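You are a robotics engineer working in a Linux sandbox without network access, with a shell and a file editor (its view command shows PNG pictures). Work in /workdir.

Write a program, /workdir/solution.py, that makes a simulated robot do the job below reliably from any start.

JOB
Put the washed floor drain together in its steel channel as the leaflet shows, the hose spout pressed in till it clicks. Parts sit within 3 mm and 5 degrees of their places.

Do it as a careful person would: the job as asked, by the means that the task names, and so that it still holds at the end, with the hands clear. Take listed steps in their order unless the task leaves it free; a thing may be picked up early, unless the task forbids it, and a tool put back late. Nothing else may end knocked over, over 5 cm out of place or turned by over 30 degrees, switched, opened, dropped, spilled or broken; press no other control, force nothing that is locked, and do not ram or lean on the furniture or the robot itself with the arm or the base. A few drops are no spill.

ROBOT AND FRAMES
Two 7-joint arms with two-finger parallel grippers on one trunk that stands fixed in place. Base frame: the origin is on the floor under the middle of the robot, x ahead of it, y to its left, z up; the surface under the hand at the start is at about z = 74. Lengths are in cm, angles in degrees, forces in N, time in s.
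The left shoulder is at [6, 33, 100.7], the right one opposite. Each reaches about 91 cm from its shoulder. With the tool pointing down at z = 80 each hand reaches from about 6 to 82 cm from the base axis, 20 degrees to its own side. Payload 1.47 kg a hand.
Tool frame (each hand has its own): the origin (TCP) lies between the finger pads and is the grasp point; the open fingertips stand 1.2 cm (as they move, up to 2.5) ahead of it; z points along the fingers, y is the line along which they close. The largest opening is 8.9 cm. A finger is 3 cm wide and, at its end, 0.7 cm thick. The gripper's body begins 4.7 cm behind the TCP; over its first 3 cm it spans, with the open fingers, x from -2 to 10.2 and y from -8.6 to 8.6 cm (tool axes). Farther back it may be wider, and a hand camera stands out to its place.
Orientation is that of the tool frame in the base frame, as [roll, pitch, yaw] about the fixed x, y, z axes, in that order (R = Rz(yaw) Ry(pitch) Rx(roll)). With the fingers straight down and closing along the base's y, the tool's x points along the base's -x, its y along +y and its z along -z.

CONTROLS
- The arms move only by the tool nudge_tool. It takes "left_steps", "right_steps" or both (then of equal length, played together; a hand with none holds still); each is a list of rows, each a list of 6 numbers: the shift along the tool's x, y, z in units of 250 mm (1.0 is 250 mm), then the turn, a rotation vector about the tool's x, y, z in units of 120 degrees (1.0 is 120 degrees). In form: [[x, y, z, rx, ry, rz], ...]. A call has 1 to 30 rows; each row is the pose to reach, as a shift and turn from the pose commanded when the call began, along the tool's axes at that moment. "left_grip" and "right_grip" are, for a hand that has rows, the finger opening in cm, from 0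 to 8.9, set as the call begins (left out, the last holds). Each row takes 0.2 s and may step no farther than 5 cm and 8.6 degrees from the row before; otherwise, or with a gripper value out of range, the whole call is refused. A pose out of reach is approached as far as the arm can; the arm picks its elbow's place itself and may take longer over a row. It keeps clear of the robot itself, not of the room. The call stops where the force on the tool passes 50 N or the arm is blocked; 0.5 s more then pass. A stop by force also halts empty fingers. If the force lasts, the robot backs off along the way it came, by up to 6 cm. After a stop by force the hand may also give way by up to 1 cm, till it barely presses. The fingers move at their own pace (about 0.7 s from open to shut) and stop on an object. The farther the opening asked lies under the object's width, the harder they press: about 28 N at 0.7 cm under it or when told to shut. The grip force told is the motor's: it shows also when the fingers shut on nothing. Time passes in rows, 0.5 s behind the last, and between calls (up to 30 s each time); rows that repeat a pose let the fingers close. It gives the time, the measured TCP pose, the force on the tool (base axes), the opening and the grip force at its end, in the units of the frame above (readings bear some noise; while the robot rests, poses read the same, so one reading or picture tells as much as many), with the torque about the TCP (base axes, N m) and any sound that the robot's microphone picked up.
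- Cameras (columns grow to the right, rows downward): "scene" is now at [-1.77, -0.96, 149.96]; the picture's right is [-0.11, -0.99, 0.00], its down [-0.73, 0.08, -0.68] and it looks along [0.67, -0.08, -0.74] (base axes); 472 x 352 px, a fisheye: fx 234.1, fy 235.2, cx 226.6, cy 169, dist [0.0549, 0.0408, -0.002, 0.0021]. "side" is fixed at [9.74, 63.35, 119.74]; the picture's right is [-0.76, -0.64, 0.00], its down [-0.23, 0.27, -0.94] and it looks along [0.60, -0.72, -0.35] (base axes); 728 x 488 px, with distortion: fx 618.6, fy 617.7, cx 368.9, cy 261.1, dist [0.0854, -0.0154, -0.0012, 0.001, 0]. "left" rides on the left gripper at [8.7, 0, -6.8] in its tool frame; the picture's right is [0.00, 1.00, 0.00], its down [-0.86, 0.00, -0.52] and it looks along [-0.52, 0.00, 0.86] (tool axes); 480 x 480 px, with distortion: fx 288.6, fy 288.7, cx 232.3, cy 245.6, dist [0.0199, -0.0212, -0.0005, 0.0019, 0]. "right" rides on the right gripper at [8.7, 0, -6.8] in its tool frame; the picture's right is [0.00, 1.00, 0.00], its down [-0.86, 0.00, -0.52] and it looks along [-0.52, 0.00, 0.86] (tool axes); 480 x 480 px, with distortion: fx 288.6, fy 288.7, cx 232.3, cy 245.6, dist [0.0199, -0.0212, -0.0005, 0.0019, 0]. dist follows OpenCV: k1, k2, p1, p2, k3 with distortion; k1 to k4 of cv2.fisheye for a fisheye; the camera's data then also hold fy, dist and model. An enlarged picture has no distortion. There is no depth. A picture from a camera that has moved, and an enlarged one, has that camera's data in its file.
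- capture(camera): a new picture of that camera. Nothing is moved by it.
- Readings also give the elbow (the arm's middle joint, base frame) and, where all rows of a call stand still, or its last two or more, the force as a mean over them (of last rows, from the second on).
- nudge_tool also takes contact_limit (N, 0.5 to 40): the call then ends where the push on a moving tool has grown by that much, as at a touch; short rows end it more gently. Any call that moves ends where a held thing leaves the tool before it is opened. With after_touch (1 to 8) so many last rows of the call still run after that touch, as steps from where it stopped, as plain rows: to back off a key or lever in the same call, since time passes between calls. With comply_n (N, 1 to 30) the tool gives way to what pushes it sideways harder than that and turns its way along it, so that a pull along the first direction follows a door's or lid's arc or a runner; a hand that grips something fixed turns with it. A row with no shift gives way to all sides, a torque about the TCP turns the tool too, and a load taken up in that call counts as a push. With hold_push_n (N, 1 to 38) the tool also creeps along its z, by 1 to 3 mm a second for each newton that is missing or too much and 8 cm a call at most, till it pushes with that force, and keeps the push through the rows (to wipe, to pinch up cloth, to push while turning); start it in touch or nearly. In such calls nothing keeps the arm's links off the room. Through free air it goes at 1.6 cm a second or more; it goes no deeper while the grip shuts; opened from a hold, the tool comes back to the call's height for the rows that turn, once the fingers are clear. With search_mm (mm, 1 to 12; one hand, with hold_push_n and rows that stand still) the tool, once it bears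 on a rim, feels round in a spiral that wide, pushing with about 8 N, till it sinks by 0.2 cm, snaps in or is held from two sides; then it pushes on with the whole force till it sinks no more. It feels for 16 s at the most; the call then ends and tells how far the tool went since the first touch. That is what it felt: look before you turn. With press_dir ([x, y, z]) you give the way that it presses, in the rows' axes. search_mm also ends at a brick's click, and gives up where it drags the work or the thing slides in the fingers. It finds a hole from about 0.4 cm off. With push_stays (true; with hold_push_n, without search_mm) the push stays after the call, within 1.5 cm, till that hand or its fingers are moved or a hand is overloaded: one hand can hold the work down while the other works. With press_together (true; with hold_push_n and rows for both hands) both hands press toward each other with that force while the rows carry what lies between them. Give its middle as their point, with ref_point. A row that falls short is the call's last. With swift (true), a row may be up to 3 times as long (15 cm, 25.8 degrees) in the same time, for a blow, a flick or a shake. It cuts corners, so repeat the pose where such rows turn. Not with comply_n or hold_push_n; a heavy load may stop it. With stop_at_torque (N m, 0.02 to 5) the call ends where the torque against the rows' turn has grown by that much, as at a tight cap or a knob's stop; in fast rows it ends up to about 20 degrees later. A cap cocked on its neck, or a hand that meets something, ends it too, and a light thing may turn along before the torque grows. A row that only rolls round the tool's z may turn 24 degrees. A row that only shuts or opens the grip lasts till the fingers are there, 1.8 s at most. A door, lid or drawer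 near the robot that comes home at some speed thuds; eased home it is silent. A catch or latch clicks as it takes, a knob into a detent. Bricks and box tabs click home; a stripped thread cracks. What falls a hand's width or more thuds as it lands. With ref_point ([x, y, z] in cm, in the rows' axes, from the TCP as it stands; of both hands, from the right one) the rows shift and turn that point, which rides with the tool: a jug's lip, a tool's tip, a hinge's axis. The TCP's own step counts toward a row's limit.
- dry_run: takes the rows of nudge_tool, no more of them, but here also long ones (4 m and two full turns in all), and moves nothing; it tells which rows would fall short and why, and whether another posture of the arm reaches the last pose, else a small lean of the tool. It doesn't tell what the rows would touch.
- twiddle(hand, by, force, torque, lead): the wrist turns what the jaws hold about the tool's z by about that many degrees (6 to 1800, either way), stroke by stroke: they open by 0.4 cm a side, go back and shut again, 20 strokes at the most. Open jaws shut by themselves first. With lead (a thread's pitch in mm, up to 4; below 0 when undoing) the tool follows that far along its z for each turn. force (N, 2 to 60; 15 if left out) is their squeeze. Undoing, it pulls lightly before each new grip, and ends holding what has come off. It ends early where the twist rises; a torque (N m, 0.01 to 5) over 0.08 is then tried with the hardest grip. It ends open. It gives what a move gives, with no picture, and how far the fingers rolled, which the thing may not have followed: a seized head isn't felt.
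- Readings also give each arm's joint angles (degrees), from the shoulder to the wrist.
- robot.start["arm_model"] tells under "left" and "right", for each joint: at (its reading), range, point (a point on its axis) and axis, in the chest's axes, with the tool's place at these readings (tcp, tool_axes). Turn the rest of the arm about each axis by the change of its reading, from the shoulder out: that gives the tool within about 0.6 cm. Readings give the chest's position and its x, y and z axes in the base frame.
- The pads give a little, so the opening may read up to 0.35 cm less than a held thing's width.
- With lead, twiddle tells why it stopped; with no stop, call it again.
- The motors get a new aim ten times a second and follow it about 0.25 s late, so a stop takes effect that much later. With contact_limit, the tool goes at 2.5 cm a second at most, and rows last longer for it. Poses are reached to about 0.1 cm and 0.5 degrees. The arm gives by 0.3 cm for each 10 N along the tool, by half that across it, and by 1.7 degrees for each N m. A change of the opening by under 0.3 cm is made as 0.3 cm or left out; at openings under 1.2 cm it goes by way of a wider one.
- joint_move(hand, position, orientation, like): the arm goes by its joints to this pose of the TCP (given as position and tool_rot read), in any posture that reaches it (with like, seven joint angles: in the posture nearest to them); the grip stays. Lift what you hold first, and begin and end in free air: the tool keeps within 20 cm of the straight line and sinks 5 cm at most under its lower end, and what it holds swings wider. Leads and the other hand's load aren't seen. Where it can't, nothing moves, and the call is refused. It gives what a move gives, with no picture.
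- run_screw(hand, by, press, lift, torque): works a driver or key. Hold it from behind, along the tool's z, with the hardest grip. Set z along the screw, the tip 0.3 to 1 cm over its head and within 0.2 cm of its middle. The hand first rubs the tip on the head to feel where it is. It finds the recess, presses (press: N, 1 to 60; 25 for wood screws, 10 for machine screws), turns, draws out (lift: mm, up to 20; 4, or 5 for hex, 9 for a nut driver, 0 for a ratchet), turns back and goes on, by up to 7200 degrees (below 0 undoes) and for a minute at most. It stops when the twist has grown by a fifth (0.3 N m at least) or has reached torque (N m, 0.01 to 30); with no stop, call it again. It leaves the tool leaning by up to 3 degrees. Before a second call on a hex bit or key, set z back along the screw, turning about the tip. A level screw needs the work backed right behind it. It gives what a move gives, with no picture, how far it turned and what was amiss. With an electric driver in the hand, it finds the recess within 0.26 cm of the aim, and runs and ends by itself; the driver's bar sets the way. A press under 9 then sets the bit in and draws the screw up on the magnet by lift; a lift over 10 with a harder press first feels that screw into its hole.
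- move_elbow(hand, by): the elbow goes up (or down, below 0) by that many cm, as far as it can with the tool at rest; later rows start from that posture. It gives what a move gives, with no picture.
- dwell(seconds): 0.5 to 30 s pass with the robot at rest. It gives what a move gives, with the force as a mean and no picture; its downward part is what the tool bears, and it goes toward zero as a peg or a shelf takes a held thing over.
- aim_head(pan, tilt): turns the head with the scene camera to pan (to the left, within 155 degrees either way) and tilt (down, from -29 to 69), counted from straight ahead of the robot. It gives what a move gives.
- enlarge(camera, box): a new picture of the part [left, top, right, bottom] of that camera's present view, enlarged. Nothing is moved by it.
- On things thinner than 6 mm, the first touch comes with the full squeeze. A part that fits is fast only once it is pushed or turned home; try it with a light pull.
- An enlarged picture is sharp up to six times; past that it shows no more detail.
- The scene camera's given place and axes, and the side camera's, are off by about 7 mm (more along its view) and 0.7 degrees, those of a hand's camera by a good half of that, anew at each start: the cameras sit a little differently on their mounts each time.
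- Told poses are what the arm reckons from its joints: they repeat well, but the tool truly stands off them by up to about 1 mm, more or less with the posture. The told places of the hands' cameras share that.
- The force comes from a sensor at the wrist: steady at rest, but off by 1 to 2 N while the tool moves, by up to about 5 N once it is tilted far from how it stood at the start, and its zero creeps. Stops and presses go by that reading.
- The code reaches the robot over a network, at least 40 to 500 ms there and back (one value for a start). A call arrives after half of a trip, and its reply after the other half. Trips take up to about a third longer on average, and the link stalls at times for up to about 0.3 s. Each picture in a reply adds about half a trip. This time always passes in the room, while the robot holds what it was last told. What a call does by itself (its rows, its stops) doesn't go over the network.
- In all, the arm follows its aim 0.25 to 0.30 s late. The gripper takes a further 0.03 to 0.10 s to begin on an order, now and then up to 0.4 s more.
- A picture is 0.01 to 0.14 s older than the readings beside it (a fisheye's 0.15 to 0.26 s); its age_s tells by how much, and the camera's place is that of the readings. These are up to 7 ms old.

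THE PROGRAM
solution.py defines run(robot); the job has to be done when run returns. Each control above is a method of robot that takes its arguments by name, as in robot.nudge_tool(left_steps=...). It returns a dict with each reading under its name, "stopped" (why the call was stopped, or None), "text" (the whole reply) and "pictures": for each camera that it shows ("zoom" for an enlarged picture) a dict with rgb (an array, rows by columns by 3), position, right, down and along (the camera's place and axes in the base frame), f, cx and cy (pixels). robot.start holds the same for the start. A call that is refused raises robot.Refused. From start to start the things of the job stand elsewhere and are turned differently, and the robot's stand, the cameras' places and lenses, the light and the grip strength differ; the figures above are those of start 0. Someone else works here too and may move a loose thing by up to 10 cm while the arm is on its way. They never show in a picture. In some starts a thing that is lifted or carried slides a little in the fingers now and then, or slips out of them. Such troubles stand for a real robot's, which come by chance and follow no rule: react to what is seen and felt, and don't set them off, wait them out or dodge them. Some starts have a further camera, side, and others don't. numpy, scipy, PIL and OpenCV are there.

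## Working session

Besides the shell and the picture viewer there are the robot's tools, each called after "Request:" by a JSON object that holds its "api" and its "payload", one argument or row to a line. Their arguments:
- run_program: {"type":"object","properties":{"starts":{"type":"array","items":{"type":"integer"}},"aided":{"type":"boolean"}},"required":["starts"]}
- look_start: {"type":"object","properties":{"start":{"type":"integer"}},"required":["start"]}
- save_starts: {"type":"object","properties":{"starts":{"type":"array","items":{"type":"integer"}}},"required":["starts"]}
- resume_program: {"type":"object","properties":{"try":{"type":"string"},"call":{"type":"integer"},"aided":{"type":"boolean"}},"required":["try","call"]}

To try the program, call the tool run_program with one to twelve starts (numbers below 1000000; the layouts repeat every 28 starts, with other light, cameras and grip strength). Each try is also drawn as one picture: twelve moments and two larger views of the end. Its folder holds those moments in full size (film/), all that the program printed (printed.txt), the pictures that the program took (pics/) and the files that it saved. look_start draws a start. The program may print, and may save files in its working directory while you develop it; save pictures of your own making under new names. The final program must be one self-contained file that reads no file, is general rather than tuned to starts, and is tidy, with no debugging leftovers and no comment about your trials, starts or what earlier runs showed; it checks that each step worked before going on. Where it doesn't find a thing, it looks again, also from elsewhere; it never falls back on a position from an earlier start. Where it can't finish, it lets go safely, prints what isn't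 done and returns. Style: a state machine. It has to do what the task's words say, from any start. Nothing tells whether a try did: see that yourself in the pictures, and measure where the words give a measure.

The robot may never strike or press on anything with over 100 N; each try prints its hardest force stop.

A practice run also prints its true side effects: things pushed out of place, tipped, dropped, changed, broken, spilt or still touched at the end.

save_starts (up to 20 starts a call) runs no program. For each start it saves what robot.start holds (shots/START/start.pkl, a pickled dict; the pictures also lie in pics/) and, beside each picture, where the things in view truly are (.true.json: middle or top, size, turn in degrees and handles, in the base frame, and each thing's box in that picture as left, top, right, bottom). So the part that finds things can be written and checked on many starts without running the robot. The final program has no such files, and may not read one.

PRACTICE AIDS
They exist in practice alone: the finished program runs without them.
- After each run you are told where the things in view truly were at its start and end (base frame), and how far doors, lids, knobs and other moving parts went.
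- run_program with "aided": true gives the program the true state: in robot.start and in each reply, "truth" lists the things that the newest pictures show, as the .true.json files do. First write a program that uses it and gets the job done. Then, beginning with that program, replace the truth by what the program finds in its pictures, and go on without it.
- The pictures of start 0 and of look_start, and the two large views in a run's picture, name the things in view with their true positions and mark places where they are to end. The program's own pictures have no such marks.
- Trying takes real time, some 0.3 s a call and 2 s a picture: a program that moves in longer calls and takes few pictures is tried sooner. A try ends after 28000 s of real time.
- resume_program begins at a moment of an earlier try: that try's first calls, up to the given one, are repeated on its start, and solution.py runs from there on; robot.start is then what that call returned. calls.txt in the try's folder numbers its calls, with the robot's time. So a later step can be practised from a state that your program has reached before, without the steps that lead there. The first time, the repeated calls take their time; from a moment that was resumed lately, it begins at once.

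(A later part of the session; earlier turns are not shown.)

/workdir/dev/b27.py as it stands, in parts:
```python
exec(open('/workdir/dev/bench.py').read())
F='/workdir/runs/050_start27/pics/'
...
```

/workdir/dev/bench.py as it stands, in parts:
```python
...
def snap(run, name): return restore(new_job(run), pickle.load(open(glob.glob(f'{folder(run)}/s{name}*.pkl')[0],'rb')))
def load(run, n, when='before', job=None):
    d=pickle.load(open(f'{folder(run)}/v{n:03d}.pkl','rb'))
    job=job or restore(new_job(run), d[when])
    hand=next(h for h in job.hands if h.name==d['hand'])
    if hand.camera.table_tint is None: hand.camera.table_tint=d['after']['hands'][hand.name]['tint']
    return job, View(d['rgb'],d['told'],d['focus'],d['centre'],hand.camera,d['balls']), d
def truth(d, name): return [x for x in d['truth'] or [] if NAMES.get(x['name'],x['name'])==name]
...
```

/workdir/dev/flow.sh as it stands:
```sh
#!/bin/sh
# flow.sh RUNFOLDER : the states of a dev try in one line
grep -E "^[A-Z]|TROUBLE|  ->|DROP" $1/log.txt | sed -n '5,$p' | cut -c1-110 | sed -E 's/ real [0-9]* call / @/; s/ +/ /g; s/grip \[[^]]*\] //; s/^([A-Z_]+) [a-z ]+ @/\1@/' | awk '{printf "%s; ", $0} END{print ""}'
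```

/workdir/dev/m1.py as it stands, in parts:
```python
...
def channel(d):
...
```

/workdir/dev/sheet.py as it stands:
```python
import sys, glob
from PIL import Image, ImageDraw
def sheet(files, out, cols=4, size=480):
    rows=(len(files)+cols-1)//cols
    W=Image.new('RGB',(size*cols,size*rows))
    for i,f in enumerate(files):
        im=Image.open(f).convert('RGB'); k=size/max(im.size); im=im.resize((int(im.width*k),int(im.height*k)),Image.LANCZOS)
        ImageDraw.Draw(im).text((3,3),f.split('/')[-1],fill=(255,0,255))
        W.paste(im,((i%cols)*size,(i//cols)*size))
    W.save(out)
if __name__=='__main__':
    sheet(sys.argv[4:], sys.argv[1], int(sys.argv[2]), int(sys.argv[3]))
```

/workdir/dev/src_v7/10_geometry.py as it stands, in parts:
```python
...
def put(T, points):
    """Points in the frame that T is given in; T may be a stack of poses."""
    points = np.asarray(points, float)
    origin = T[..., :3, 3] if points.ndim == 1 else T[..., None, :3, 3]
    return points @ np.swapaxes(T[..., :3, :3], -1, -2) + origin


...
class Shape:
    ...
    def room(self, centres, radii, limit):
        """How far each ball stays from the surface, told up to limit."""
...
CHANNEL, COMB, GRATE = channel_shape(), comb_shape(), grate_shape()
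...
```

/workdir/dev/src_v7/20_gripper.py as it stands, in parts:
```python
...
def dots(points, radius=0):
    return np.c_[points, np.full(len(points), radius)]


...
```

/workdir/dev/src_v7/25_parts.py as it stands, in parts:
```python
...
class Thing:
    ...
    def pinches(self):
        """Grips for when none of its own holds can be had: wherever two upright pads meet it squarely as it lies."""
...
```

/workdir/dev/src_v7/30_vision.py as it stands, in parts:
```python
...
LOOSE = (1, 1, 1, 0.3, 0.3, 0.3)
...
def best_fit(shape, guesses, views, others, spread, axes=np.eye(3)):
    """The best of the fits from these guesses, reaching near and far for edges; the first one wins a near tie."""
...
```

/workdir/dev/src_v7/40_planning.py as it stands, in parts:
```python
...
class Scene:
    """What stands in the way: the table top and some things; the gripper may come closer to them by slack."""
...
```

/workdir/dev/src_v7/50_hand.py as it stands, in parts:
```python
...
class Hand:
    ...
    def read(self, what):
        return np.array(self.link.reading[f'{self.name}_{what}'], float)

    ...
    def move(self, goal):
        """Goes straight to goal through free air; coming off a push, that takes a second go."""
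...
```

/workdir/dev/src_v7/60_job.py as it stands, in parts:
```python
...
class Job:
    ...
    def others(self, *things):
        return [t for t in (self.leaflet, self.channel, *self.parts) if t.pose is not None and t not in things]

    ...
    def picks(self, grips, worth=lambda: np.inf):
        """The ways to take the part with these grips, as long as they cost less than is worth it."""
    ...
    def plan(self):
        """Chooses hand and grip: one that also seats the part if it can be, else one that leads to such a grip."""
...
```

```bash
cd /workdir; for s in 35 46 52; do echo == $s; dev/flow.sh runs/064_start$s | cut -c1450-3200; done; ls runs/064_start52 | tail -5; grep -n "" runs/064_start52/log.txt | grep -v "  c[0-9]" | tail -75 | cut -c1-220
```

```text
== 35
e fingers; RECOVER@363; FIND@369; SEARCH@369; FIND@372; PLAN@380;  -> PICK right cost 5.27 lean 90 w 2.05; PICK@380; INSPECT@391;  -> HAND_OVER right cost 3.62 lean 0 w 1.4; HAND_OVER@392; INSPECT@410;  -> SEAT left cost 0.36 lean 1 w 1.4; SEAT@411;  DROP hair comb [-3.41 6.18 24.15];  TROUBLE the hair comb has slipped out of the fingers; RECOVER@414; FIND@420; SEARCH@420; SEARCH@425; FIND@431; SEARCH@436; TAKE_STOCK@436; FIND@449; SEARCH@449; SEARCH@452; FIND@454; SEARCH@460; FIND@466; SEARCH@473; TAKE_STOCK@473; FIND@492; SEARCH@492; SEARCH@496; FIND@499; SEARCH@501; SEARCH@507; TAKE_STOCK@507; FIND@525; SEARCH@525; SEARCH@528; 
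== 46
48; SEARCH@350; FIND@356; PLAN@362;  TROUBLE there is no way to take the hair comb; RECOVER@362; TAKE_STOCK@368; FIND@383; PLAN@388;  TROUBLE there is no way to take the hair comb; RECOVER@388; FIND@393; PLAN@398;  TROUBLE there is no way to take the hair comb; RECOVER@398; FIND@403; PLAN@408;  TROUBLE there is no way to take the hair comb; RECOVER@408; TAKE_STOCK@413; FIND@434; PLAN@439;  TROUBLE there is no way to take the hair comb; RECOVER@439; FIND@444; PLAN@449;  TROUBLE there is no way to take the hair comb; RECOVER@449; FIND@454; PLAN@459;  TROUBLE there is no way to take the hair comb; RECOVER@459; TAKE_STOCK@464; FIND@473; PLAN@478;  TROUBLE there is no way to take the hair comb; RECOVER@478; FIND@483; PLAN@488;  TROUBLE there is no way to take the hair comb; RECOVER@488; FIND@493; PLAN@498;  TROUBLE there is no way to take the hair comb; RECOVER@498; TAKE_STOCK@503; FIND@514; PLAN@519;  TROUBLE there is no way to take the hair comb; RECOVER@519; FIND@524; PLAN@529;  TROUBLE there is no way to take the hair comb; RECOVER@529; FIND@534; PLAN@539;  TROUBLE there is no way to take the hair comb; RECOVER@539; TAKE_STOCK@544; FIND@558; PLAN@563;  TROUBLE there is no way to take the hair comb; RECOVER@563; FIND@569; PLAN@574;  TROUBLE there is no way to take the hair comb; RECOVER@574; FIND@579; PLAN@584;  TROUBLE there is no way to take the hair comb; RECOVER@584; TAKE_STOCK@589; FIND@611; PLAN@616;  TROUBLE there is no way to take the hair comb; RECOVER@616; FIND@621; PLAN@626;  TROUBLE there is no way to take the hair comb; RECOVER@626; FIND@631; PLAN@636;  TROUBLE there is no way to take the hair comb; RECOVER@636; TAKE_STOCK@641; FIND@650; PLAN@655;  TROUBLE there is no way to take the hair comb; RECOVER@655; FIN
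== 52
  -> PICK right cost 0.89 lean 15 w 4; PICK@357; INSPECT@370;  -> SEAT right cost 0.41 lean 15 w 4; SEAT@371;  DROP grate [-14.08 -8.43 14.04];  TROUBLE the grate has slipped out of the fingers; RECOVER@383; FIND@388; SEARCH@388; FIND@390; PLAN@396;  -> PICK right cost 4.18 lean 15 w 4; PICK@396; INSPECT@406;  -> SEAT right cost 0.22 lean 15 w 4; SEAT@407;  DROP grate [-5.56 -7.85 14.48];  TROUBLE the grate has slipped out of the fingers; RECOVER@419; TAKE_STOCK@425; FIND@431; PLAN@436;  -> PICK left cost 2.28 lean 22 w 4; PICK@436;  TROUBLE the grate is not where it was; RECOVER@439; FIND@444; SEARCH@444; FIND@446; SEARCH@451; FIND@456; SEARCH@462; TAKE_STOCK@462; FIND@478; SEARCH@478; SEARCH@481; FIND@484; SEARCH@489; FIND@499; SEARCH@504; TAKE_STOCK@504; FIND@515; SEARCH@521; SEARCH@526; FIND@531; SEARCH@537; FIND@545; SEARCH@551; TAKE_STOCK@551; FIND@572; 
v163.pkl
v164.jpg
v164.pkl
v165.jpg
v165.pkl
528:    v122 0.13 0.50 J0.52 J1.73 0.50  | hannel e[ 0.01  0.09 -0.03] tilt 0/0
531:    v123 0.24 0.45 J1.12 J1.94 0.45 0.51  | hannel e[-0.02  0.09  0.  ] tilt 0/0
532:TAKE_STOCK grate real 1017 call 425
534:    v124   | hannel e[-0.02  0.09  0.  ] tilt 0/0 | seal e[-0.12  0.09 -0.04] tilt 0/0 | r trap e[-0.12 -0.01 -0.11] tilt 0/0 | p tube e[-0.12  0.09 -0.08] tilt 0/0 | basket e[-0.22 -0.01 -0.18] tilt 0/0 | r comb e[-
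538:    v125 J0.79 J0.67 J0.96 J0.79 J0.57 J0.53 0.31 0.19 0.26 0.32 J0.75 J0.66 J0.62 J0.74  | hannel e[-0.02  0.09  0.  ] tilt 0/0 | seal e[-0.12  0.09 -0.04] tilt 0/0 | r trap e[-0.12 -0.01 -0.11] tilt 0/0 | p tube e[
539:FIND grate real 1042 call 431
541:    v126 0.36 J1.68 0.32 0.32 0.28 0.25 0.32 J1.77 J1.61 J1.31 J0.77 J1.72  | hannel e[-0.02  0.09  0.  ] tilt 0/0 | grate e[-0.36  0.02  0.47] tilt 17/180
544:    v127 0.30 J1.57 0.28 0.30 0.25 0.25 J1.56 J1.66 J1.44 J1.13  | hannel e[-0.02  0.09  0.  ] tilt 0/0 | grate e[ 0.05 -0.02  0.77] tilt 8/180
545:PLAN grate real 1069 call 436
546:  -> PICK left cost 2.28 grip [-0.57 -0.57  3.38] lean 22 w 4
547:PICK grate real 1075 call 436
550:  TROUBLE the grate is not where it was
551:    v128 0.25  | hannel e[-0.02  0.09  0.  ] tilt 0/0 | grate e[ 0.05 -0.02  0.77] tilt 8/180
552:RECOVER grate real 1082 call 439
554:    v129 0.24 0.48 J1.03 J1.91 0.48  | hannel e[0.03 0.06 0.  ] tilt 0/0
557:    v130 0.48 J1.64 0.48 0.51  | hannel e[ 0.01  0.07 -0.05] tilt 0/0
558:FIND grate real 1091 call 444
559:SEARCH grate real 1091 call 444
561:    v131 0.36 J0.94 0.61 0.24 0.15 0.31 J0.94 J1.73 J1.07 J0.86 J0.89  | hannel e[ 0.01  0.07 -0.05] tilt 0/0 | grate e[-9.85  5.48  7.41] tilt 48/180
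562:FIND grate real 1101 call 446
564:    v132 0.18 0.15 0.12 0.18 0.22 J1.26 J0.72 J0.67 J0.52 J1.05  | hannel e[ 0.01  0.07 -0.05] tilt 0/0 | grate e[-12.52   7.69   6.58] tilt 56/180
567:    v133 0.27 0.23 0.14 0.11 J0.95 J1.08 J0.45 J0.50  | hannel e[ 0.01  0.07 -0.05] tilt 0/0
568:SEARCH grate real 1118 call 451
570:    v134 0.31 0.32 0.34 0.31 0.24 0.29 0.31 0.29 0.29 0.24 0.26 0.31 0.29 0.24  | hannel e[ 0.01  0.07 -0.05] tilt 0/0
573:    v135 J1.17 J1.26 J1.04 J0.99 J0.83 J0.91 J1.01 J0.89 J0.92 J0.73 J0.94 J0.85 J0.65 J1.21  | hannel e[ 0.01  0.07 -0.05] tilt 0/0 | grate e[ 0.99 -0.23  0.19] tilt 3/180
574:FIND grate real 1186 call 456
577:    v136 0.26 J1.62 0.28 0.27 0.31 0.22 0.28 J1.70 J1.57 J1.47 J1.05 J1.69  | hannel e[ 0.01  0.07 -0.05] tilt 0/0 | grate e[-0.08  0.36  0.87] tilt 7/180
580:    v137 0.21 J1.22 0.24 0.24 0.22 0.23 J1.32 J1.31 J1.05 J0.96  | hannel e[ 0.01  0.07 -0.05] tilt 0/0
581:SEARCH grate real 1213 call 462
582:TAKE_STOCK grate real 1213 call 462
586:    v138   | hannel e[ 0.01  0.07 -0.05] tilt 0/0 | seal e[-0.09  0.07 -0.09] tilt 0/0 | r trap e[-0.09 -0.03 -0.16] tilt 0/0 | p tube e[-0.09  0.07 -0.13] tilt 0/0 | basket e[-0.19 -0.03 -0.23] tilt 0/0 | r comb e[-
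591:    v139 J0.86 J0.78 J0.61 0.17 0.16 0.34 0.18 0.34 0.13 0.32 J0.86 J1.07 J1.48 J0.78  | hannel e[ 0.01  0.07 -0.05] tilt 0/0 | seal e[-0.09  0.07 -0.09] tilt 0/0 | r trap e[-0.09 -0.03 -0.16] tilt 0/0 | p tube e[-0.
593:    v140   | hannel e[ 0.01  0.07 -0.05] tilt 0/0 | seal e[-0.09  0.07 -0.09] tilt 0/0 | r trap e[-0.09 -0.03 -0.16] tilt 0/0 | p tube e[-0.09  0.07 -0.13] tilt 0/0 | basket e[-0.19 -0.03 -0.23] tilt 0/0 | r comb e[-
598:    v141 0.76 0.19 J0.79 0.22 0.23 J0.89 J0.86  | hannel e[ 0.01  0.07 -0.05] tilt 0/0 | seal e[-0.09  0.07 -0.09] tilt 0/0 | r trap e[-0.09 -0.03 -0.16] tilt 0/0 | p tube e[-0.09  0.07 -0.13] tilt 0/0 | basket e[-0.
599:FIND grate real 1250 call 478
600:SEARCH grate real 1250 call 478
603:    v142 0.00 0.00 0.00 0.00 0.16 J1.39 J0.00 J0.00 J0.00 J0.00 J0.00 J0.00 J0.00 J0.00  | hannel e[ 0.01  0.07 -0.05] tilt 0/0
604:SEARCH grate real 1271 call 481
607:    v143 0.38 J1.49 0.50 0.44 0.35 0.21 J1.49 J1.78 J1.48 J1.38 J0.52  | hannel e[ 0.01  0.07 -0.05] tilt 0/0 | grate e[ -3.64 -41.97   6.03] tilt 22/180
608:FIND grate real 1285 call 484
613:    v144 0.03 0.02 0.04 0.02 0.01 J0.13 J0.12 J0.14 J0.09 J0.03  | hannel e[ 0.01  0.07 -0.05] tilt 0/0
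614:SEARCH grate real 1305 call 489
621:    v145 0.32 0.22 0.28 0.28 0.19 0.30 0.29 0.17 0.22 0.12 0.12 0.22 0.23 0.13  | hannel e[ 0.01  0.07 -0.05] tilt 0/0
624:    v146 J0.81 J0.90 J0.95 J1.07 J0.82 J0.81 J0.89 J0.66 J0.46 J0.53 J0.63 J1.22 J0.35 J1.26  | hannel e[ 0.01  0.07 -0.05] tilt 0/0 | grate e[-18.75   4.55  10.24] tilt 1/180
625:FIND grate real 1369 call 499
627:    v147 0.29 0.31 0.27 0.24 0.32 J1.30 J1.26 J1.45 J0.98 J1.37  | hannel e[ 0.01  0.07 -0.05] tilt 0/0 | grate e[-18.43   6.59  10.44] tilt 5/180
630:    v148 0.23 0.25 0.19 0.22 J1.06 J1.09 J0.88 J0.80  | hannel e[ 0.01  0.07 -0.05] tilt 0/0
631:SEARCH grate real 1394 call 504
632:TAKE_STOCK grate real 1394 call 504
635:    v149   | hannel e[ 0.01  0.07 -0.05] tilt 0/0 | seal e[-0.09  0.07 -0.09] tilt 0/0 | r trap e[-0.09 -0.03 -0.16] tilt 0/0 | p tube e[-0.09  0.07 -0.13] tilt 0/0 | basket e[-0.19 -0.03 -0.23] tilt 0/0 | r comb e[-
643:    v150 0.19 0.19 0.31 J0.60 J0.57 J0.70 J1.04 J0.84 J1.43 J0.98 J0.61 J0.64 J0.66 J0.61  | hannel e[ 0.01  0.07 -0.05] tilt 0/0 | seal e[-0.09  0.07 -0.09] tilt 0/0 | r trap e[-0.09 -0.03 -0.16] tilt 0/0 | p tube e
644:FIND grate real 1433 call 515
646:    v151 0.29 J1.54 0.32 0.33 0.27 0.25 0.38 J1.75 J1.78 J1.41 J1.13 J1.90  | hannel e[ 0.01  0.07 -0.05] tilt 0/0 | grate e[ 0.86 -0.   -0.88] tilt 14/180
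650:    v152 0.27 J1.50 0.30 0.30 0.30 0.26 J1.55 J1.60 J1.66 J1.35  | hannel e[ 0.01  0.07 -0.05] tilt 0/0
651:SEARCH grate real 1458 call 521
656:    v153 0.00 0.00 0.00 0.25 0.00 0.27 J0.00 J0.00 J0.00 J0.00 J0.00 J0.00 J0.00 J0.00  | hannel e[ 0.01  0.07 -0.05] tilt 0/0
657:SEARCH grate real 1473 call 526
662:    v154 0.39 J1.50 0.47 0.53 0.52 0.18 J1.50 J1.50 J1.76 J1.05 J0.27  | hannel e[ 0.01  0.07 -0.05] tilt 0/0 | grate e[ -3.44 -41.77   6.09] tilt 22/180
663:FIND grate real 1488 call 531
669:    v155 0.04 0.02 0.02 0.01 0.01 J0.21 J0.09 J0.09 J0.06 J-0.02  | hannel e[ 0.01  0.07 -0.05] tilt 0/0
670:SEARCH grate real 1501 call 537
675:    v156 0.29 0.33 0.35 0.30 0.30 0.32 0.31 0.27 0.22 0.32 0.23 0.34 0.31 0.19  | hannel e[ 0.01  0.07 -0.05] tilt 0/0
678:    v157 J1.05 J0.95 J1.27 J1.40 J1.00 J1.37 J0.71 J0.84 J0.84 J1.05 J0.86 J0.94 J0.62 J1.27  | hannel e[ 0.01  0.07 -0.05] tilt 0/0 | grate e[-18.84   5.02  10.78] tilt 4/180
679:FIND grate real 1563 call 545
682:    v158 0.25 0.25 0.24 0.24 0.29 J1.31 J1.26 J1.12 J0.91 J1.36  | hannel e[ 0.01  0.07 -0.05] tilt 0/0 | grate e[-18.75   5.15  11.03] tilt 2/180
685:    v159 0.25 0.18 0.21 0.19 J1.14 J0.97 J0.97 J0.86  | hannel e[ 0.01  0.07 -0.05] tilt 0/0
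686:SEARCH grate real 1587 call 551
687:TAKE_STOCK grate real 1587 call 551
690:    v160   | hannel e[ 0.01  0.07 -0.05] tilt 0/0 | seal e[-0.09  0.07 -0.09] tilt 0/0 | r trap e[-0.09 -0.03 -0.16] tilt 0/0 | p tube e[-0.09  0.07 -0.13] tilt 0/0 | basket e[-0.19 -0.03 -0.23] tilt 0/0 | r comb e[-
697:    v161 J1.84 0.40 J1.78 0.22 0.19 0.18 0.18 0.17 0.37 0.17 J0.83 J0.67 J1.14 J0.70  | hannel e[ 0.01  0.07 -0.05] tilt 0/0 | seal e[-0.09  0.07 -0.09] tilt 0/0 | r trap e[-0.09 -0.03 -0.16] tilt 0/0 | p tube e[-0.0
700:    v162   | hannel e[ 0.01  0.07 -0.05] tilt 0/0 | seal e[-0.09  0.07 -0.09] tilt 0/0 | r trap e[-0.09 -0.03 -0.16] tilt 0/0 | p tube e[-0.09  0.07 -0.13] tilt 0/0 | basket e[-0.19 -0.03 -0.23] tilt 0/0 | r comb e[-
708:    v163 0.13 0.15 0.18 0.14 J0.53 J0.81 J1.04 J1.30 J0.74 J0.52 J0.74 J0.89 J0.96 J0.82  | hannel e[ 0.01  0.07 -0.05] tilt 0/0 | seal e[-0.09  0.07 -0.09] tilt 0/0 | r trap e[-0.09 -0.03 -0.16] tilt 0/0 | p tube e[
709:FIND grate real 1629 call 572
711:    v164 0.29 J1.55 0.33 0.33 0.31 0.14 0.38 J1.59 J1.67 J1.51 J0.95 J1.83  | hannel e[ 0.01  0.07 -0.05] tilt 0/0 | grate e[ 0.69 -0.16 -0.16] tilt 9/180
716:    v165 0.29 J1.53 0.30 0.27 0.31 0.10 J1.64 J1.52 J1.56 J0.55  | hannel e[ 0.01  0.07 -0.05] tilt 0/0
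```

```bash
cd /workdir; python dev/sheet.py /tmp/a.png 3 480 runs/064_start52/v126.jpg runs/064_start52/v127.jpg runs/064_start52/v128.jpg runs/064_start46/v11{0,1}.jpg runs/064_start35/v11{4,5,6,7}.jpg; grep -n "" runs/064_start35/log.txt | grep -v "  c[0-9]" | tail -62 | cut -c1-230; grep -n "" runs/064_start46/log.txt | grep -v "  c[0-9]" | grep -A22 "DROP hair comb \[ 8.71" | cut -c1-230
```

```text
505:    v115 0.66  | hannel e[-0.06  0.05 -0.02] tilt 0/0 | r comb e[-0.06 -0.04 -0.16] tilt 31/30
506:SEAT hair comb real 959 call 411
508:  DROP hair comb [-3.41  6.18 24.15]
511:  TROUBLE the hair comb has slipped out of the fingers
512:RECOVER hair comb real 963 call 414
514:    v116 0.37 0.30 0.51 J1.53 J1.06 J1.86 0.51  | hannel e[-0.07  0.08 -0.04] tilt 0/0
518:    v117 0.34 0.51 J1.02 J1.71 0.52 0.55  | hannel e[-0.07  0.07 -0.02] tilt 0/0
519:FIND hair comb real 975 call 420
520:SEARCH hair comb real 975 call 420
525:    v118 0.19 J0.67 0.00 0.00 0.00 0.00 J0.67 J0.00 J0.00 J0.00 J0.00  | hannel e[-0.07  0.07 -0.02] tilt 0/0
526:SEARCH hair comb real 987 call 425
529:    v119 0.55 0.36 0.41 0.55 0.41 0.49 0.41 0.40 0.36 0.60 0.49 0.57 0.60 0.43  | hannel e[-0.07  0.07 -0.02] tilt 0/0
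532:    v120 J2.30 J1.15 J2.30 J1.16 J2.30 J1.33 J1.29 J1.02 J1.36 J0.95 J0.85 J1.37 J1.18 J0.08  | hannel e[-0.07  0.07 -0.02] tilt 0/0 | r comb e[-0.02 -0.01 -0.11] tilt 113/114
533:FIND hair comb real 1032 call 431
535:    v121 0.53 0.49 0.26 0.22 0.41 0.50 J2.15 J2.07 J1.38 J1.07 J1.91 J1.97  | hannel e[-0.07  0.07 -0.02] tilt 0/0 | r comb e[-0.01 -0.01  0.11] tilt 121/114
538:    v122 0.51 0.51 0.51 0.51 J1.79 J1.79 J1.79 J1.79  | hannel e[-0.07  0.07 -0.02] tilt 0/0
539:SEARCH hair comb real 1050 call 436
540:TAKE_STOCK hair comb real 1050 call 436
542:    v123   | hannel e[-0.07  0.07 -0.02] tilt 0/0 | seal e[-0.07  0.07 -0.07] tilt 0/0 | r trap e[-0.07 -0.03 -0.04] tilt 0/0 | p tube e[-0.07  0.07 -0.11] tilt 0/0 | basket e[-0.07  0.07 -0.11] tilt 0/0 | r comb e[-0.1   0.07
547:    v124 0.18 0.16 0.25 0.40 0.20 0.38 0.17 0.29 0.31 0.15 J0.68 J1.29 J1.66 J0.78  | hannel e[-0.07  0.07 -0.02] tilt 0/0 | seal e[-0.07  0.07 -0.07] tilt 0/0 | r trap e[-0.07 -0.03 -0.04] tilt 0/0 | p tube e[-0.07  0.07 -0.1
549:    v125   | hannel e[-0.07  0.07 -0.02] tilt 0/0 | seal e[-0.07  0.07 -0.07] tilt 0/0 | r trap e[-0.07 -0.03 -0.04] tilt 0/0 | p tube e[-0.07  0.07 -0.11] tilt 0/0 | basket e[-0.07  0.07 -0.11] tilt 0/0 | r comb e[-0.1   0.07
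553:    v126 0.76 0.19 0.60 0.30 J0.84 J1.98 J0.71 0.20 0.23 J0.78 J0.83  | hannel e[-0.07  0.07 -0.02] tilt 0/0 | seal e[-0.07  0.07 -0.07] tilt 0/0 | r trap e[-0.07 -0.03 -0.04] tilt 0/0 | p tube e[-0.07  0.07 -0.11] tilt 0/0 | 
554:FIND hair comb real 1087 call 449
555:SEARCH hair comb real 1087 call 449
558:    v127 0.00 0.00 0.00 0.00 0.00 0.00 J0.00 J0.00 J0.00 J0.00 J0.00 J0.00 J0.00 J0.00  | hannel e[-0.07  0.07 -0.02] tilt 0/0
559:SEARCH hair comb real 1102 call 452
561:    v128 0.62 0.57 J1.30 J1.22 0.00 0.00 0.00 0.28 J1.30 J1.22 J0.00 J0.00 J0.00 J0.00  | hannel e[-0.07  0.07 -0.02] tilt 0/0 | r comb e[-15.23 -13.81  -7.49] tilt 0/0
562:FIND hair comb real 1117 call 454
568:    v129 0.11 0.07 0.13 0.11 0.09 0.04 J0.38 J0.34 J0.33 J0.33 J0.29 J0.04  | hannel e[-0.07  0.07 -0.02] tilt 0/0
569:SEARCH hair comb real 1132 call 460
572:    v130 0.31 0.43 0.28 0.36 0.38 0.38 0.34 0.26 0.27 0.43 0.55 0.38 0.45 0.32  | hannel e[-0.07  0.07 -0.02] tilt 0/0
575:    v131 J2.16 J2.15 J2.16 J1.28 J1.55 J0.85 J0.73 J0.73 J0.76 J1.19 J0.97 J0.85 J0.72 J0.15  | hannel e[-0.07  0.07 -0.02] tilt 0/0 | r comb e[ 0.02 -0.03 -0.08] tilt 111/114
576:FIND hair comb real 1170 call 466
579:    v132 0.20 J0.62 0.51 0.52 0.25 0.27 0.25 0.52 J2.03 J1.95 J1.42 J1.13 J1.77 J2.01  | hannel e[-0.07  0.07 -0.02] tilt 0/0 | r comb e[0.04 0.04 0.07] tilt 118/114
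583:    v133 0.13 J0.33 0.50 0.50 0.50 0.50 J1.88 J1.88 J1.87 J1.88  | hannel e[-0.07  0.07 -0.02] tilt 0/0
584:SEARCH hair comb real 1188 call 473
585:TAKE_STOCK hair comb real 1188 call 473
588:    v134   | hannel e[-0.07  0.07 -0.02] tilt 0/0 | seal e[-0.07  0.07 -0.07] tilt 0/0 | r trap e[-0.07 -0.03 -0.04] tilt 0/0 | p tube e[-0.07  0.07 -0.11] tilt 0/0 | basket e[-0.07  0.07 -0.11] tilt 0/0 | r comb e[-0.1   0.07
596:    v135 J1.85 J0.92 0.22 0.26 0.50 0.20 0.29 0.23 0.29 0.29 J0.83 J1.29 J1.86 J0.96  | hannel e[-0.07  0.07 -0.02] tilt 0/0 | seal e[-0.07  0.07 -0.07] tilt 0/0 | r trap e[-0.07 -0.03 -0.04] tilt 0/0 | p tube e[-0.07  0.07 -0
598:    v136   | eaflet e[-2.71  0.18 -0.  ] tilt 63/0 | hannel e[-0.07  0.07 -0.02] tilt 0/0 | seal e[-0.07  0.07 -0.07] tilt 0/0 | r trap e[-0.07 -0.03 -0.04] tilt 0/0 | p tube e[-0.07  0.07 -0.11] tilt 0/0 | basket e[-0.07  0.0
604:    v137 0.72  | hannel e[-0.07  0.07 -0.02] tilt 0/0 | seal e[-0.07  0.07 -0.07] tilt 0/0 | r trap e[-0.07 -0.03 -0.04] tilt 0/0 | p tube e[-0.07  0.07 -0.11] tilt 0/0 | basket e[-0.07  0.07 -0.11] tilt 0/0 | r comb e[-0.1   
605:FIND hair comb real 1235 call 492
606:SEARCH hair comb real 1235 call 492
610:    v138 0.00 0.00 0.00 0.00 0.00 0.00 J0.00 J0.00 J0.00 J0.00 J0.00 J0.00 J0.00 J0.00  | hannel e[-0.07  0.07 -0.02] tilt 0/0
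611:SEARCH hair comb real 1253 call 496
614:    v139 J1.26 J1.01 0.68 0.00 0.00 0.50 J1.11 J0.80 J1.26 J1.01 J1.29 J0.00 J0.00 J1.05  | hannel e[-0.07  0.07 -0.02] tilt 0/0 | r comb e[-7.94 -4.64 -7.34] tilt 148/114
615:FIND hair comb real 1269 call 499
617:    v140 J0.83 J0.96 0.40 0.41 0.23 0.27 0.26 0.17 J0.92 J0.99 J0.89 J0.90 J1.03 J0.08  | hannel e[-0.07  0.07 -0.02] tilt 0/0
618:SEARCH hair comb real 1279 call 501
620:    v141 0.59 0.38 0.38 0.51 0.45 0.45 0.45 0.53 0.36 0.44 0.52 0.43 0.57 0.43  | hannel e[-0.07  0.07 -0.02] tilt 0/0
624:    v142 J2.10 J1.37 J2.10 J2.15 J2.15 J1.59 J1.63 J2.14 J1.09 J1.40 J0.68 J1.22 J0.77 J0.04  | hannel e[-0.07  0.07 -0.02] tilt 0/0
625:SEARCH hair comb real 1325 call 507
626:TAKE_STOCK hair comb real 1325 call 507
630:    v143   | hannel e[-0.07  0.07 -0.02] tilt 0/0 | seal e[-0.07  0.07 -0.07] tilt 0/0 | r trap e[-0.07 -0.03 -0.04] tilt 0/0 | p tube e[-0.07  0.07 -0.11] tilt 0/0 | basket e[-0.07  0.07 -0.11] tilt 0/0 | r comb e[-0.1   0.07
638:    v144 J0.71 J0.26 0.13 0.16 0.14 0.20 0.17 0.17 J0.53 J0.68 J0.47 J0.71 J0.66 J0.72  | hannel e[-0.07  0.07 -0.02] tilt 0/0 | seal e[-0.07  0.07 -0.07] tilt 0/0 | r trap e[-0.07 -0.03 -0.04] tilt 0/0 | p tube e[-0.07  0.07 
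640:    v145   | hannel e[-0.07  0.07 -0.02] tilt 0/0 | seal e[-0.07  0.07 -0.07] tilt 0/0 | r trap e[-0.07 -0.03 -0.04] tilt 0/0 | p tube e[-0.07  0.07 -0.11] tilt 0/0 | basket e[-0.07  0.07 -0.11] tilt 0/0 | r comb e[-0.1   0.07
644:    v146 0.71  | hannel e[-0.07  0.07 -0.02] tilt 0/0 | seal e[-0.07  0.07 -0.07] tilt 0/0 | r trap e[-0.07 -0.03 -0.04] tilt 0/0 | p tube e[-0.07  0.07 -0.11] tilt 0/0 | basket e[-0.07  0.07 -0.11] tilt 0/0 | r comb e[-0.1   
645:FIND hair comb real 1383 call 525
646:SEARCH hair comb real 1383 call 525
649:    v147 0.00 0.00 0.00 0.26 0.00 0.00 J0.00 J0.00 J0.00 J0.00 J0.00 J1.08 J0.00 J0.00  | hannel e[-0.07  0.07 -0.02] tilt 0/0
650:SEARCH hair comb real 1396 call 528
655:    v148 0.00 0.00 0.00 0.00 J0.00 J0.00 J0.00 J0.00  | hannel e[-0.07  0.07 -0.02] tilt 0/0
418:  DROP hair comb [ 8.71  0.03 15.69]
421:  TROUBLE the hair comb has slipped out of the fingers
422:RECOVER hair comb real 743 call 342
424:    v97 0.49 0.49 J1.72 J1.73 0.50  | hannel e[-0.07 -0.21  0.05] tilt 0/0
428:    v98 0.36 0.55 J1.31 J2.03 0.55 0.55  | hannel e[-0.11 -0.16  0.02] tilt 0/0
429:FIND hair comb real 757 call 348
430:SEARCH hair comb real 757 call 348
432:    v99 0.00 0.00 0.00 0.22 J0.00 J0.00 J0.00 J0.90  | hannel e[-0.11 -0.16  0.02] tilt 0/0
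433:SEARCH hair comb real 767 call 350
436:    v100 0.33 0.37 0.27 0.30 0.48 0.56 0.40 0.50 0.27 0.49 0.49 0.48 0.27 0.48  | hannel e[-0.11 -0.16  0.02] tilt 0/0
439:    v101 J1.45 J1.46 J0.90 J0.71 J0.86 J0.98 J0.00 J0.83 J1.16 J1.17 J0.40 J0.99 J0.10 J1.25  | hannel e[-0.11 -0.16  0.02] tilt 0/0 | r comb e[-0.03 -0.13 -0.03] tilt 40/41
440:FIND hair comb real 804 call 356
443:    v102 0.55 0.55 0.29 0.37 0.32 0.64 J1.80 J1.84 J1.26 J1.38 J0.97 J2.01  | hannel e[-0.11 -0.16  0.02] tilt 0/0 | r comb e[-0.13 -0.09 -0.18] tilt 39/41
446:    v103 0.58 0.34 0.49 0.21 J2.18 J1.87 J2.18 J0.82  | hannel e[-0.11 -0.16  0.02] tilt 0/0 | r comb e[-0.04 -0.11 -0.04] tilt 40/41
447:PLAN hair comb real 819 call 362
448:  TROUBLE there is no way to take the hair comb
449:RECOVER hair comb real 820 call 362
451:    v104 0.36 0.50 J1.33 J1.72 0.50  | hannel e[-0.08 -0.22  0.04] tilt 0/0 | r comb e[-0.04 -0.11 -0.04] tilt 40/41
455:    v105 0.37 0.56 J1.31 J2.04 0.56 0.56  | hannel e[-0.11 -0.19  0.03] tilt 0/0 | r comb e[-0.04 -0.11 -0.04] tilt 40/41
456:TAKE_STOCK hair comb real 830 call 368
459:    v106   | hannel e[-0.11 -0.19  0.03] tilt 0/0 | seal e[-0.11 -0.19 -0.02] tilt 0/0 | r trap e[-0.11 -0.19 -0.09] tilt 0/0 | p tube e[-0.11 -0.19 -0.06] tilt 0/0 | basket e[-0.11 -0.19 -0.16] tilt 0/0 | r comb e[-0.04 -0.11
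463:    v107 0.27 0.18 J0.95 J0.33 0.12 0.13 0.09 0.26 0.11 J0.77 J0.66 J0.49 J0.73 J0.56  | hannel e[-0.11 -0.19  0.03] tilt 0/0 | seal e[-0.11 -0.19 -0.02] tilt 0/0 | r trap e[-0.11 -0.19 -0.09] tilt 0/0 | p tube e[-0.11 -0.19 -
466:    v108   | hannel e[-0.11 -0.19  0.03] tilt 0/0 | seal e[-0.11 -0.19 -0.02] tilt 0/0 | r trap e[-0.11 -0.19 -0.09] tilt 0/0 | p tube e[-0.11 -0.19 -0.06] tilt 0/0 | basket e[-0.11 -0.19 -0.16] tilt 0/0 | r comb e[-0.04 -0.11
```

View /tmp/a.png

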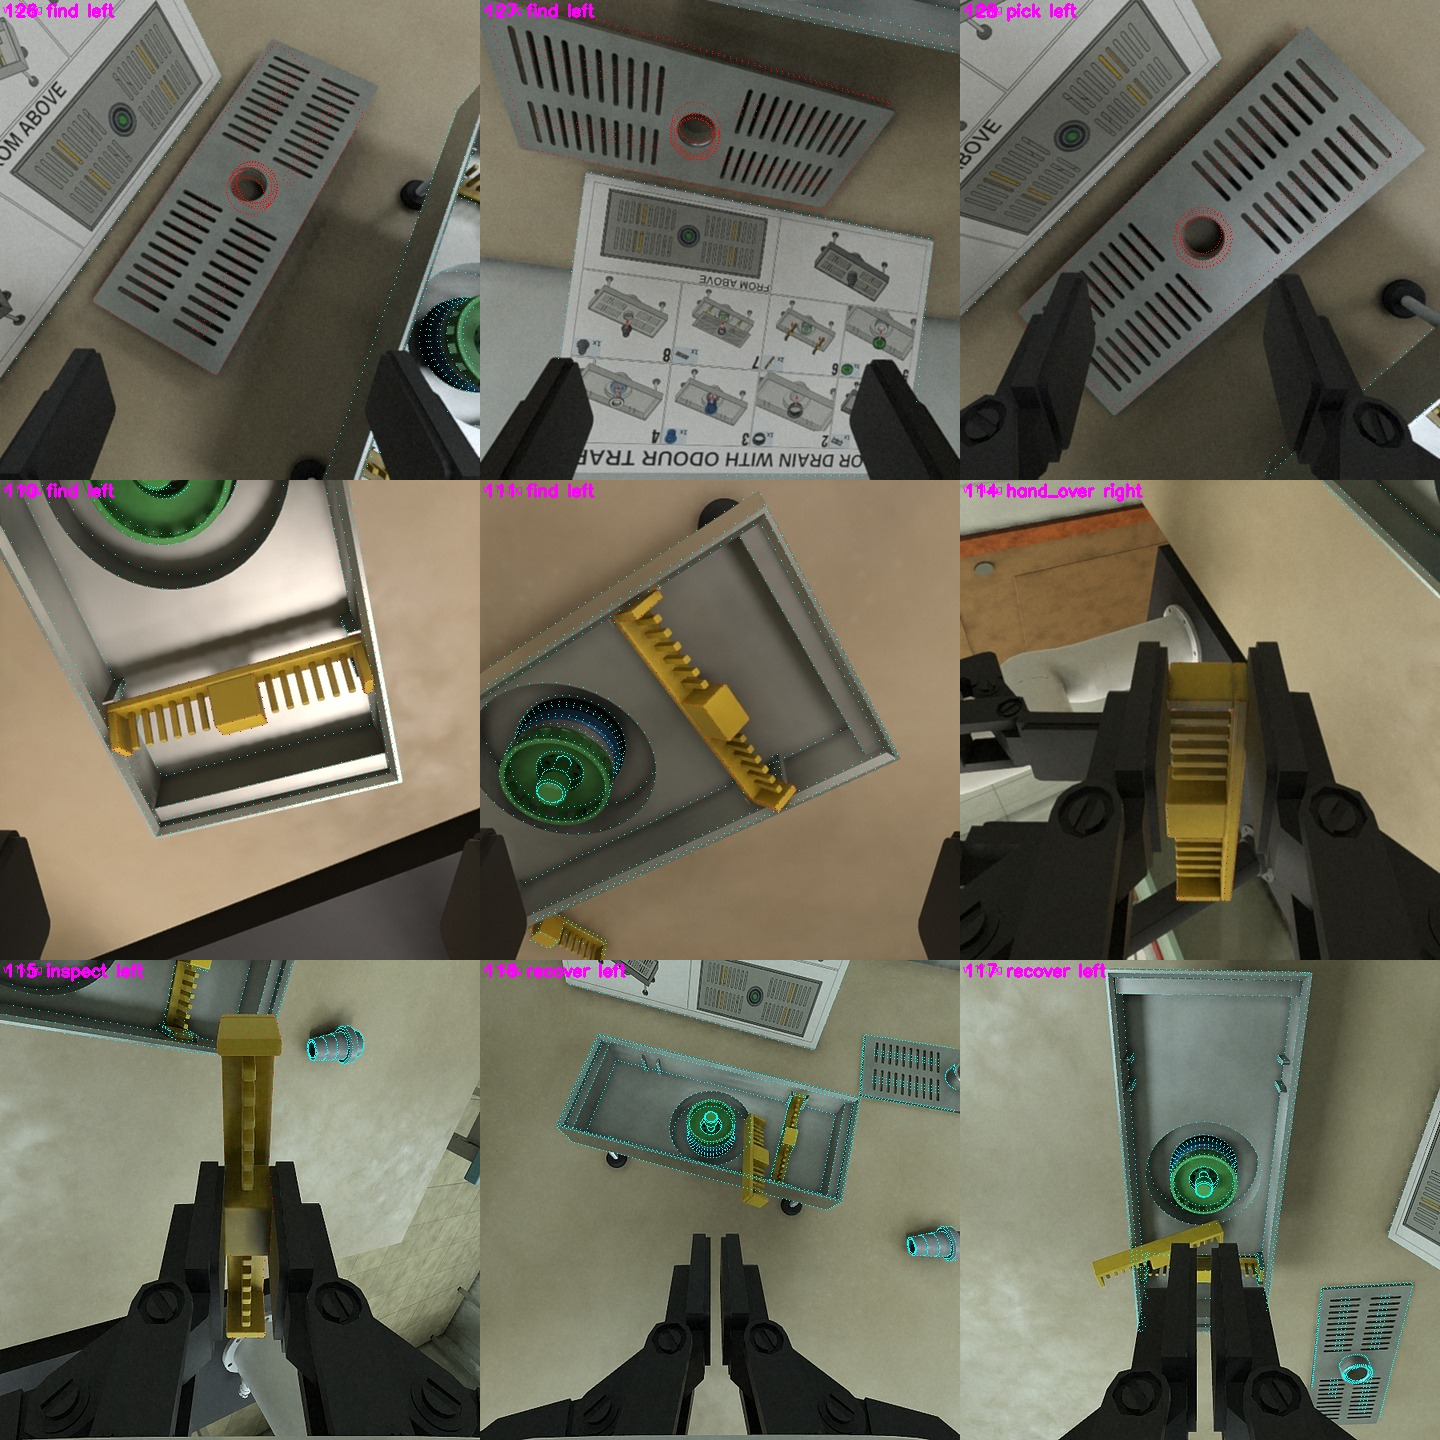

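```bash
cd /workdir; cat > /tmp/t50.py <<'E'
exec(open('/workdir/dev/bench.py').read())
job,v1,d=load('064_start35',121); _,v2,d2=load('064_start35',122,job=job)
part=job.part; others=job.others(part)
T=d2['before']['things'][2+job.parts.index(part)][1]
T,s=best_fit(COMB,[T],[v1,v2],others,LOOSE)
print(s, put(inv(job.channel.pose),put(T,COMB.middle)), truth(d2,'hair comb'))
sc=Scene(job.table,others)
for k in (1,0.5,0.3):
    pts=dots(put(T,COMB.middle+k*(COMB.cloud-COMB.middle))); r=sc.room(pts); print(k,r.min(),(r<0.16).mean(), put(inv(job.channel.pose),pts[r.argmin(),:3]))
part.pose=T
t=time.time()
try:
    print(job.plan(), job.move.cost, job.move.hand.name, job.move.grip)
except Trouble as e: print(e)
print(time.time()-t)
job=snap('064_start46','362_plan'); part=job.part
L=inv(job.channel.pose)@part.pose; print(L, put(L,[(0,5.55,0),(0,-5.55,0),(0,0,2.25)]))
print(len(part.pinches()), len(list(job.picks(part.pinches()))), len(list(job.picks(part.kind.grips))))
E
python /tmp/t50.py
```

```text
0.5111994208308438 [-5.82  3.5  10.26] [{'name': 'hair comb', 'centre': [61.6, -5.0, 82.6], 'size': [1.4, 11.1, 2.3], 'yaw': 89.0, 'tilt': 0, 'foot_top_z': [81.5, 83.8]}, {'name': 'hair comb', 'centre': [58.0, -1.9, 84.3], 'size': [1.4, 11.1, 2.3], 'yaw': -45.0, 'tilt': 114, 'foot_top_z': [81.4, 87.2]}]
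1 0.053780370059271186 0.004302925989672977 [-5.47 -1.24  7.49]
0.5 0.056405994563995795 0.0034423407917383822 [-6.49  6.03 10.7 ]
0.3 0.5202189638869855 0.0 [-6.3   5.11 10.53]
State.PICK 5.95246842019006 left Grip(pose=array([[-0.5 ,  0.  , -0.87,  1.3 ],
       [ 0.87, -0.  , -0.5 ,  5.85],
       [-0.  , -1.  , -0.  ,  1.02],
       [ 0.  ,  0.  ,  0.  ,  1.  ]]), width=2.05, final=False, cost=1.2, swivel=0)
3.8945436477661133
[[ 0.76 -0.    0.65  8.43]
 [ 0.01  1.   -0.   -0.  ]
 [-0.65  0.01  0.76  9.2 ]
 [ 0.    0.    0.    1.  ]] [[ 8.42  5.55  9.25]
 [ 8.45 -5.55  9.16]
 [ 9.89 -0.01 10.92]]
24 0 0
dev/src/60_job.py:200:        absurd = len(views) > 1 and self.calibrated and not Scene(self.table, others).bears(kind.shape, T)
dev/src/60_job.py:794:                    raise Trouble(f'nothing bears the {kind.name}')
dev/src/40_planning.py:96:    def bears(self, shape, T):
```

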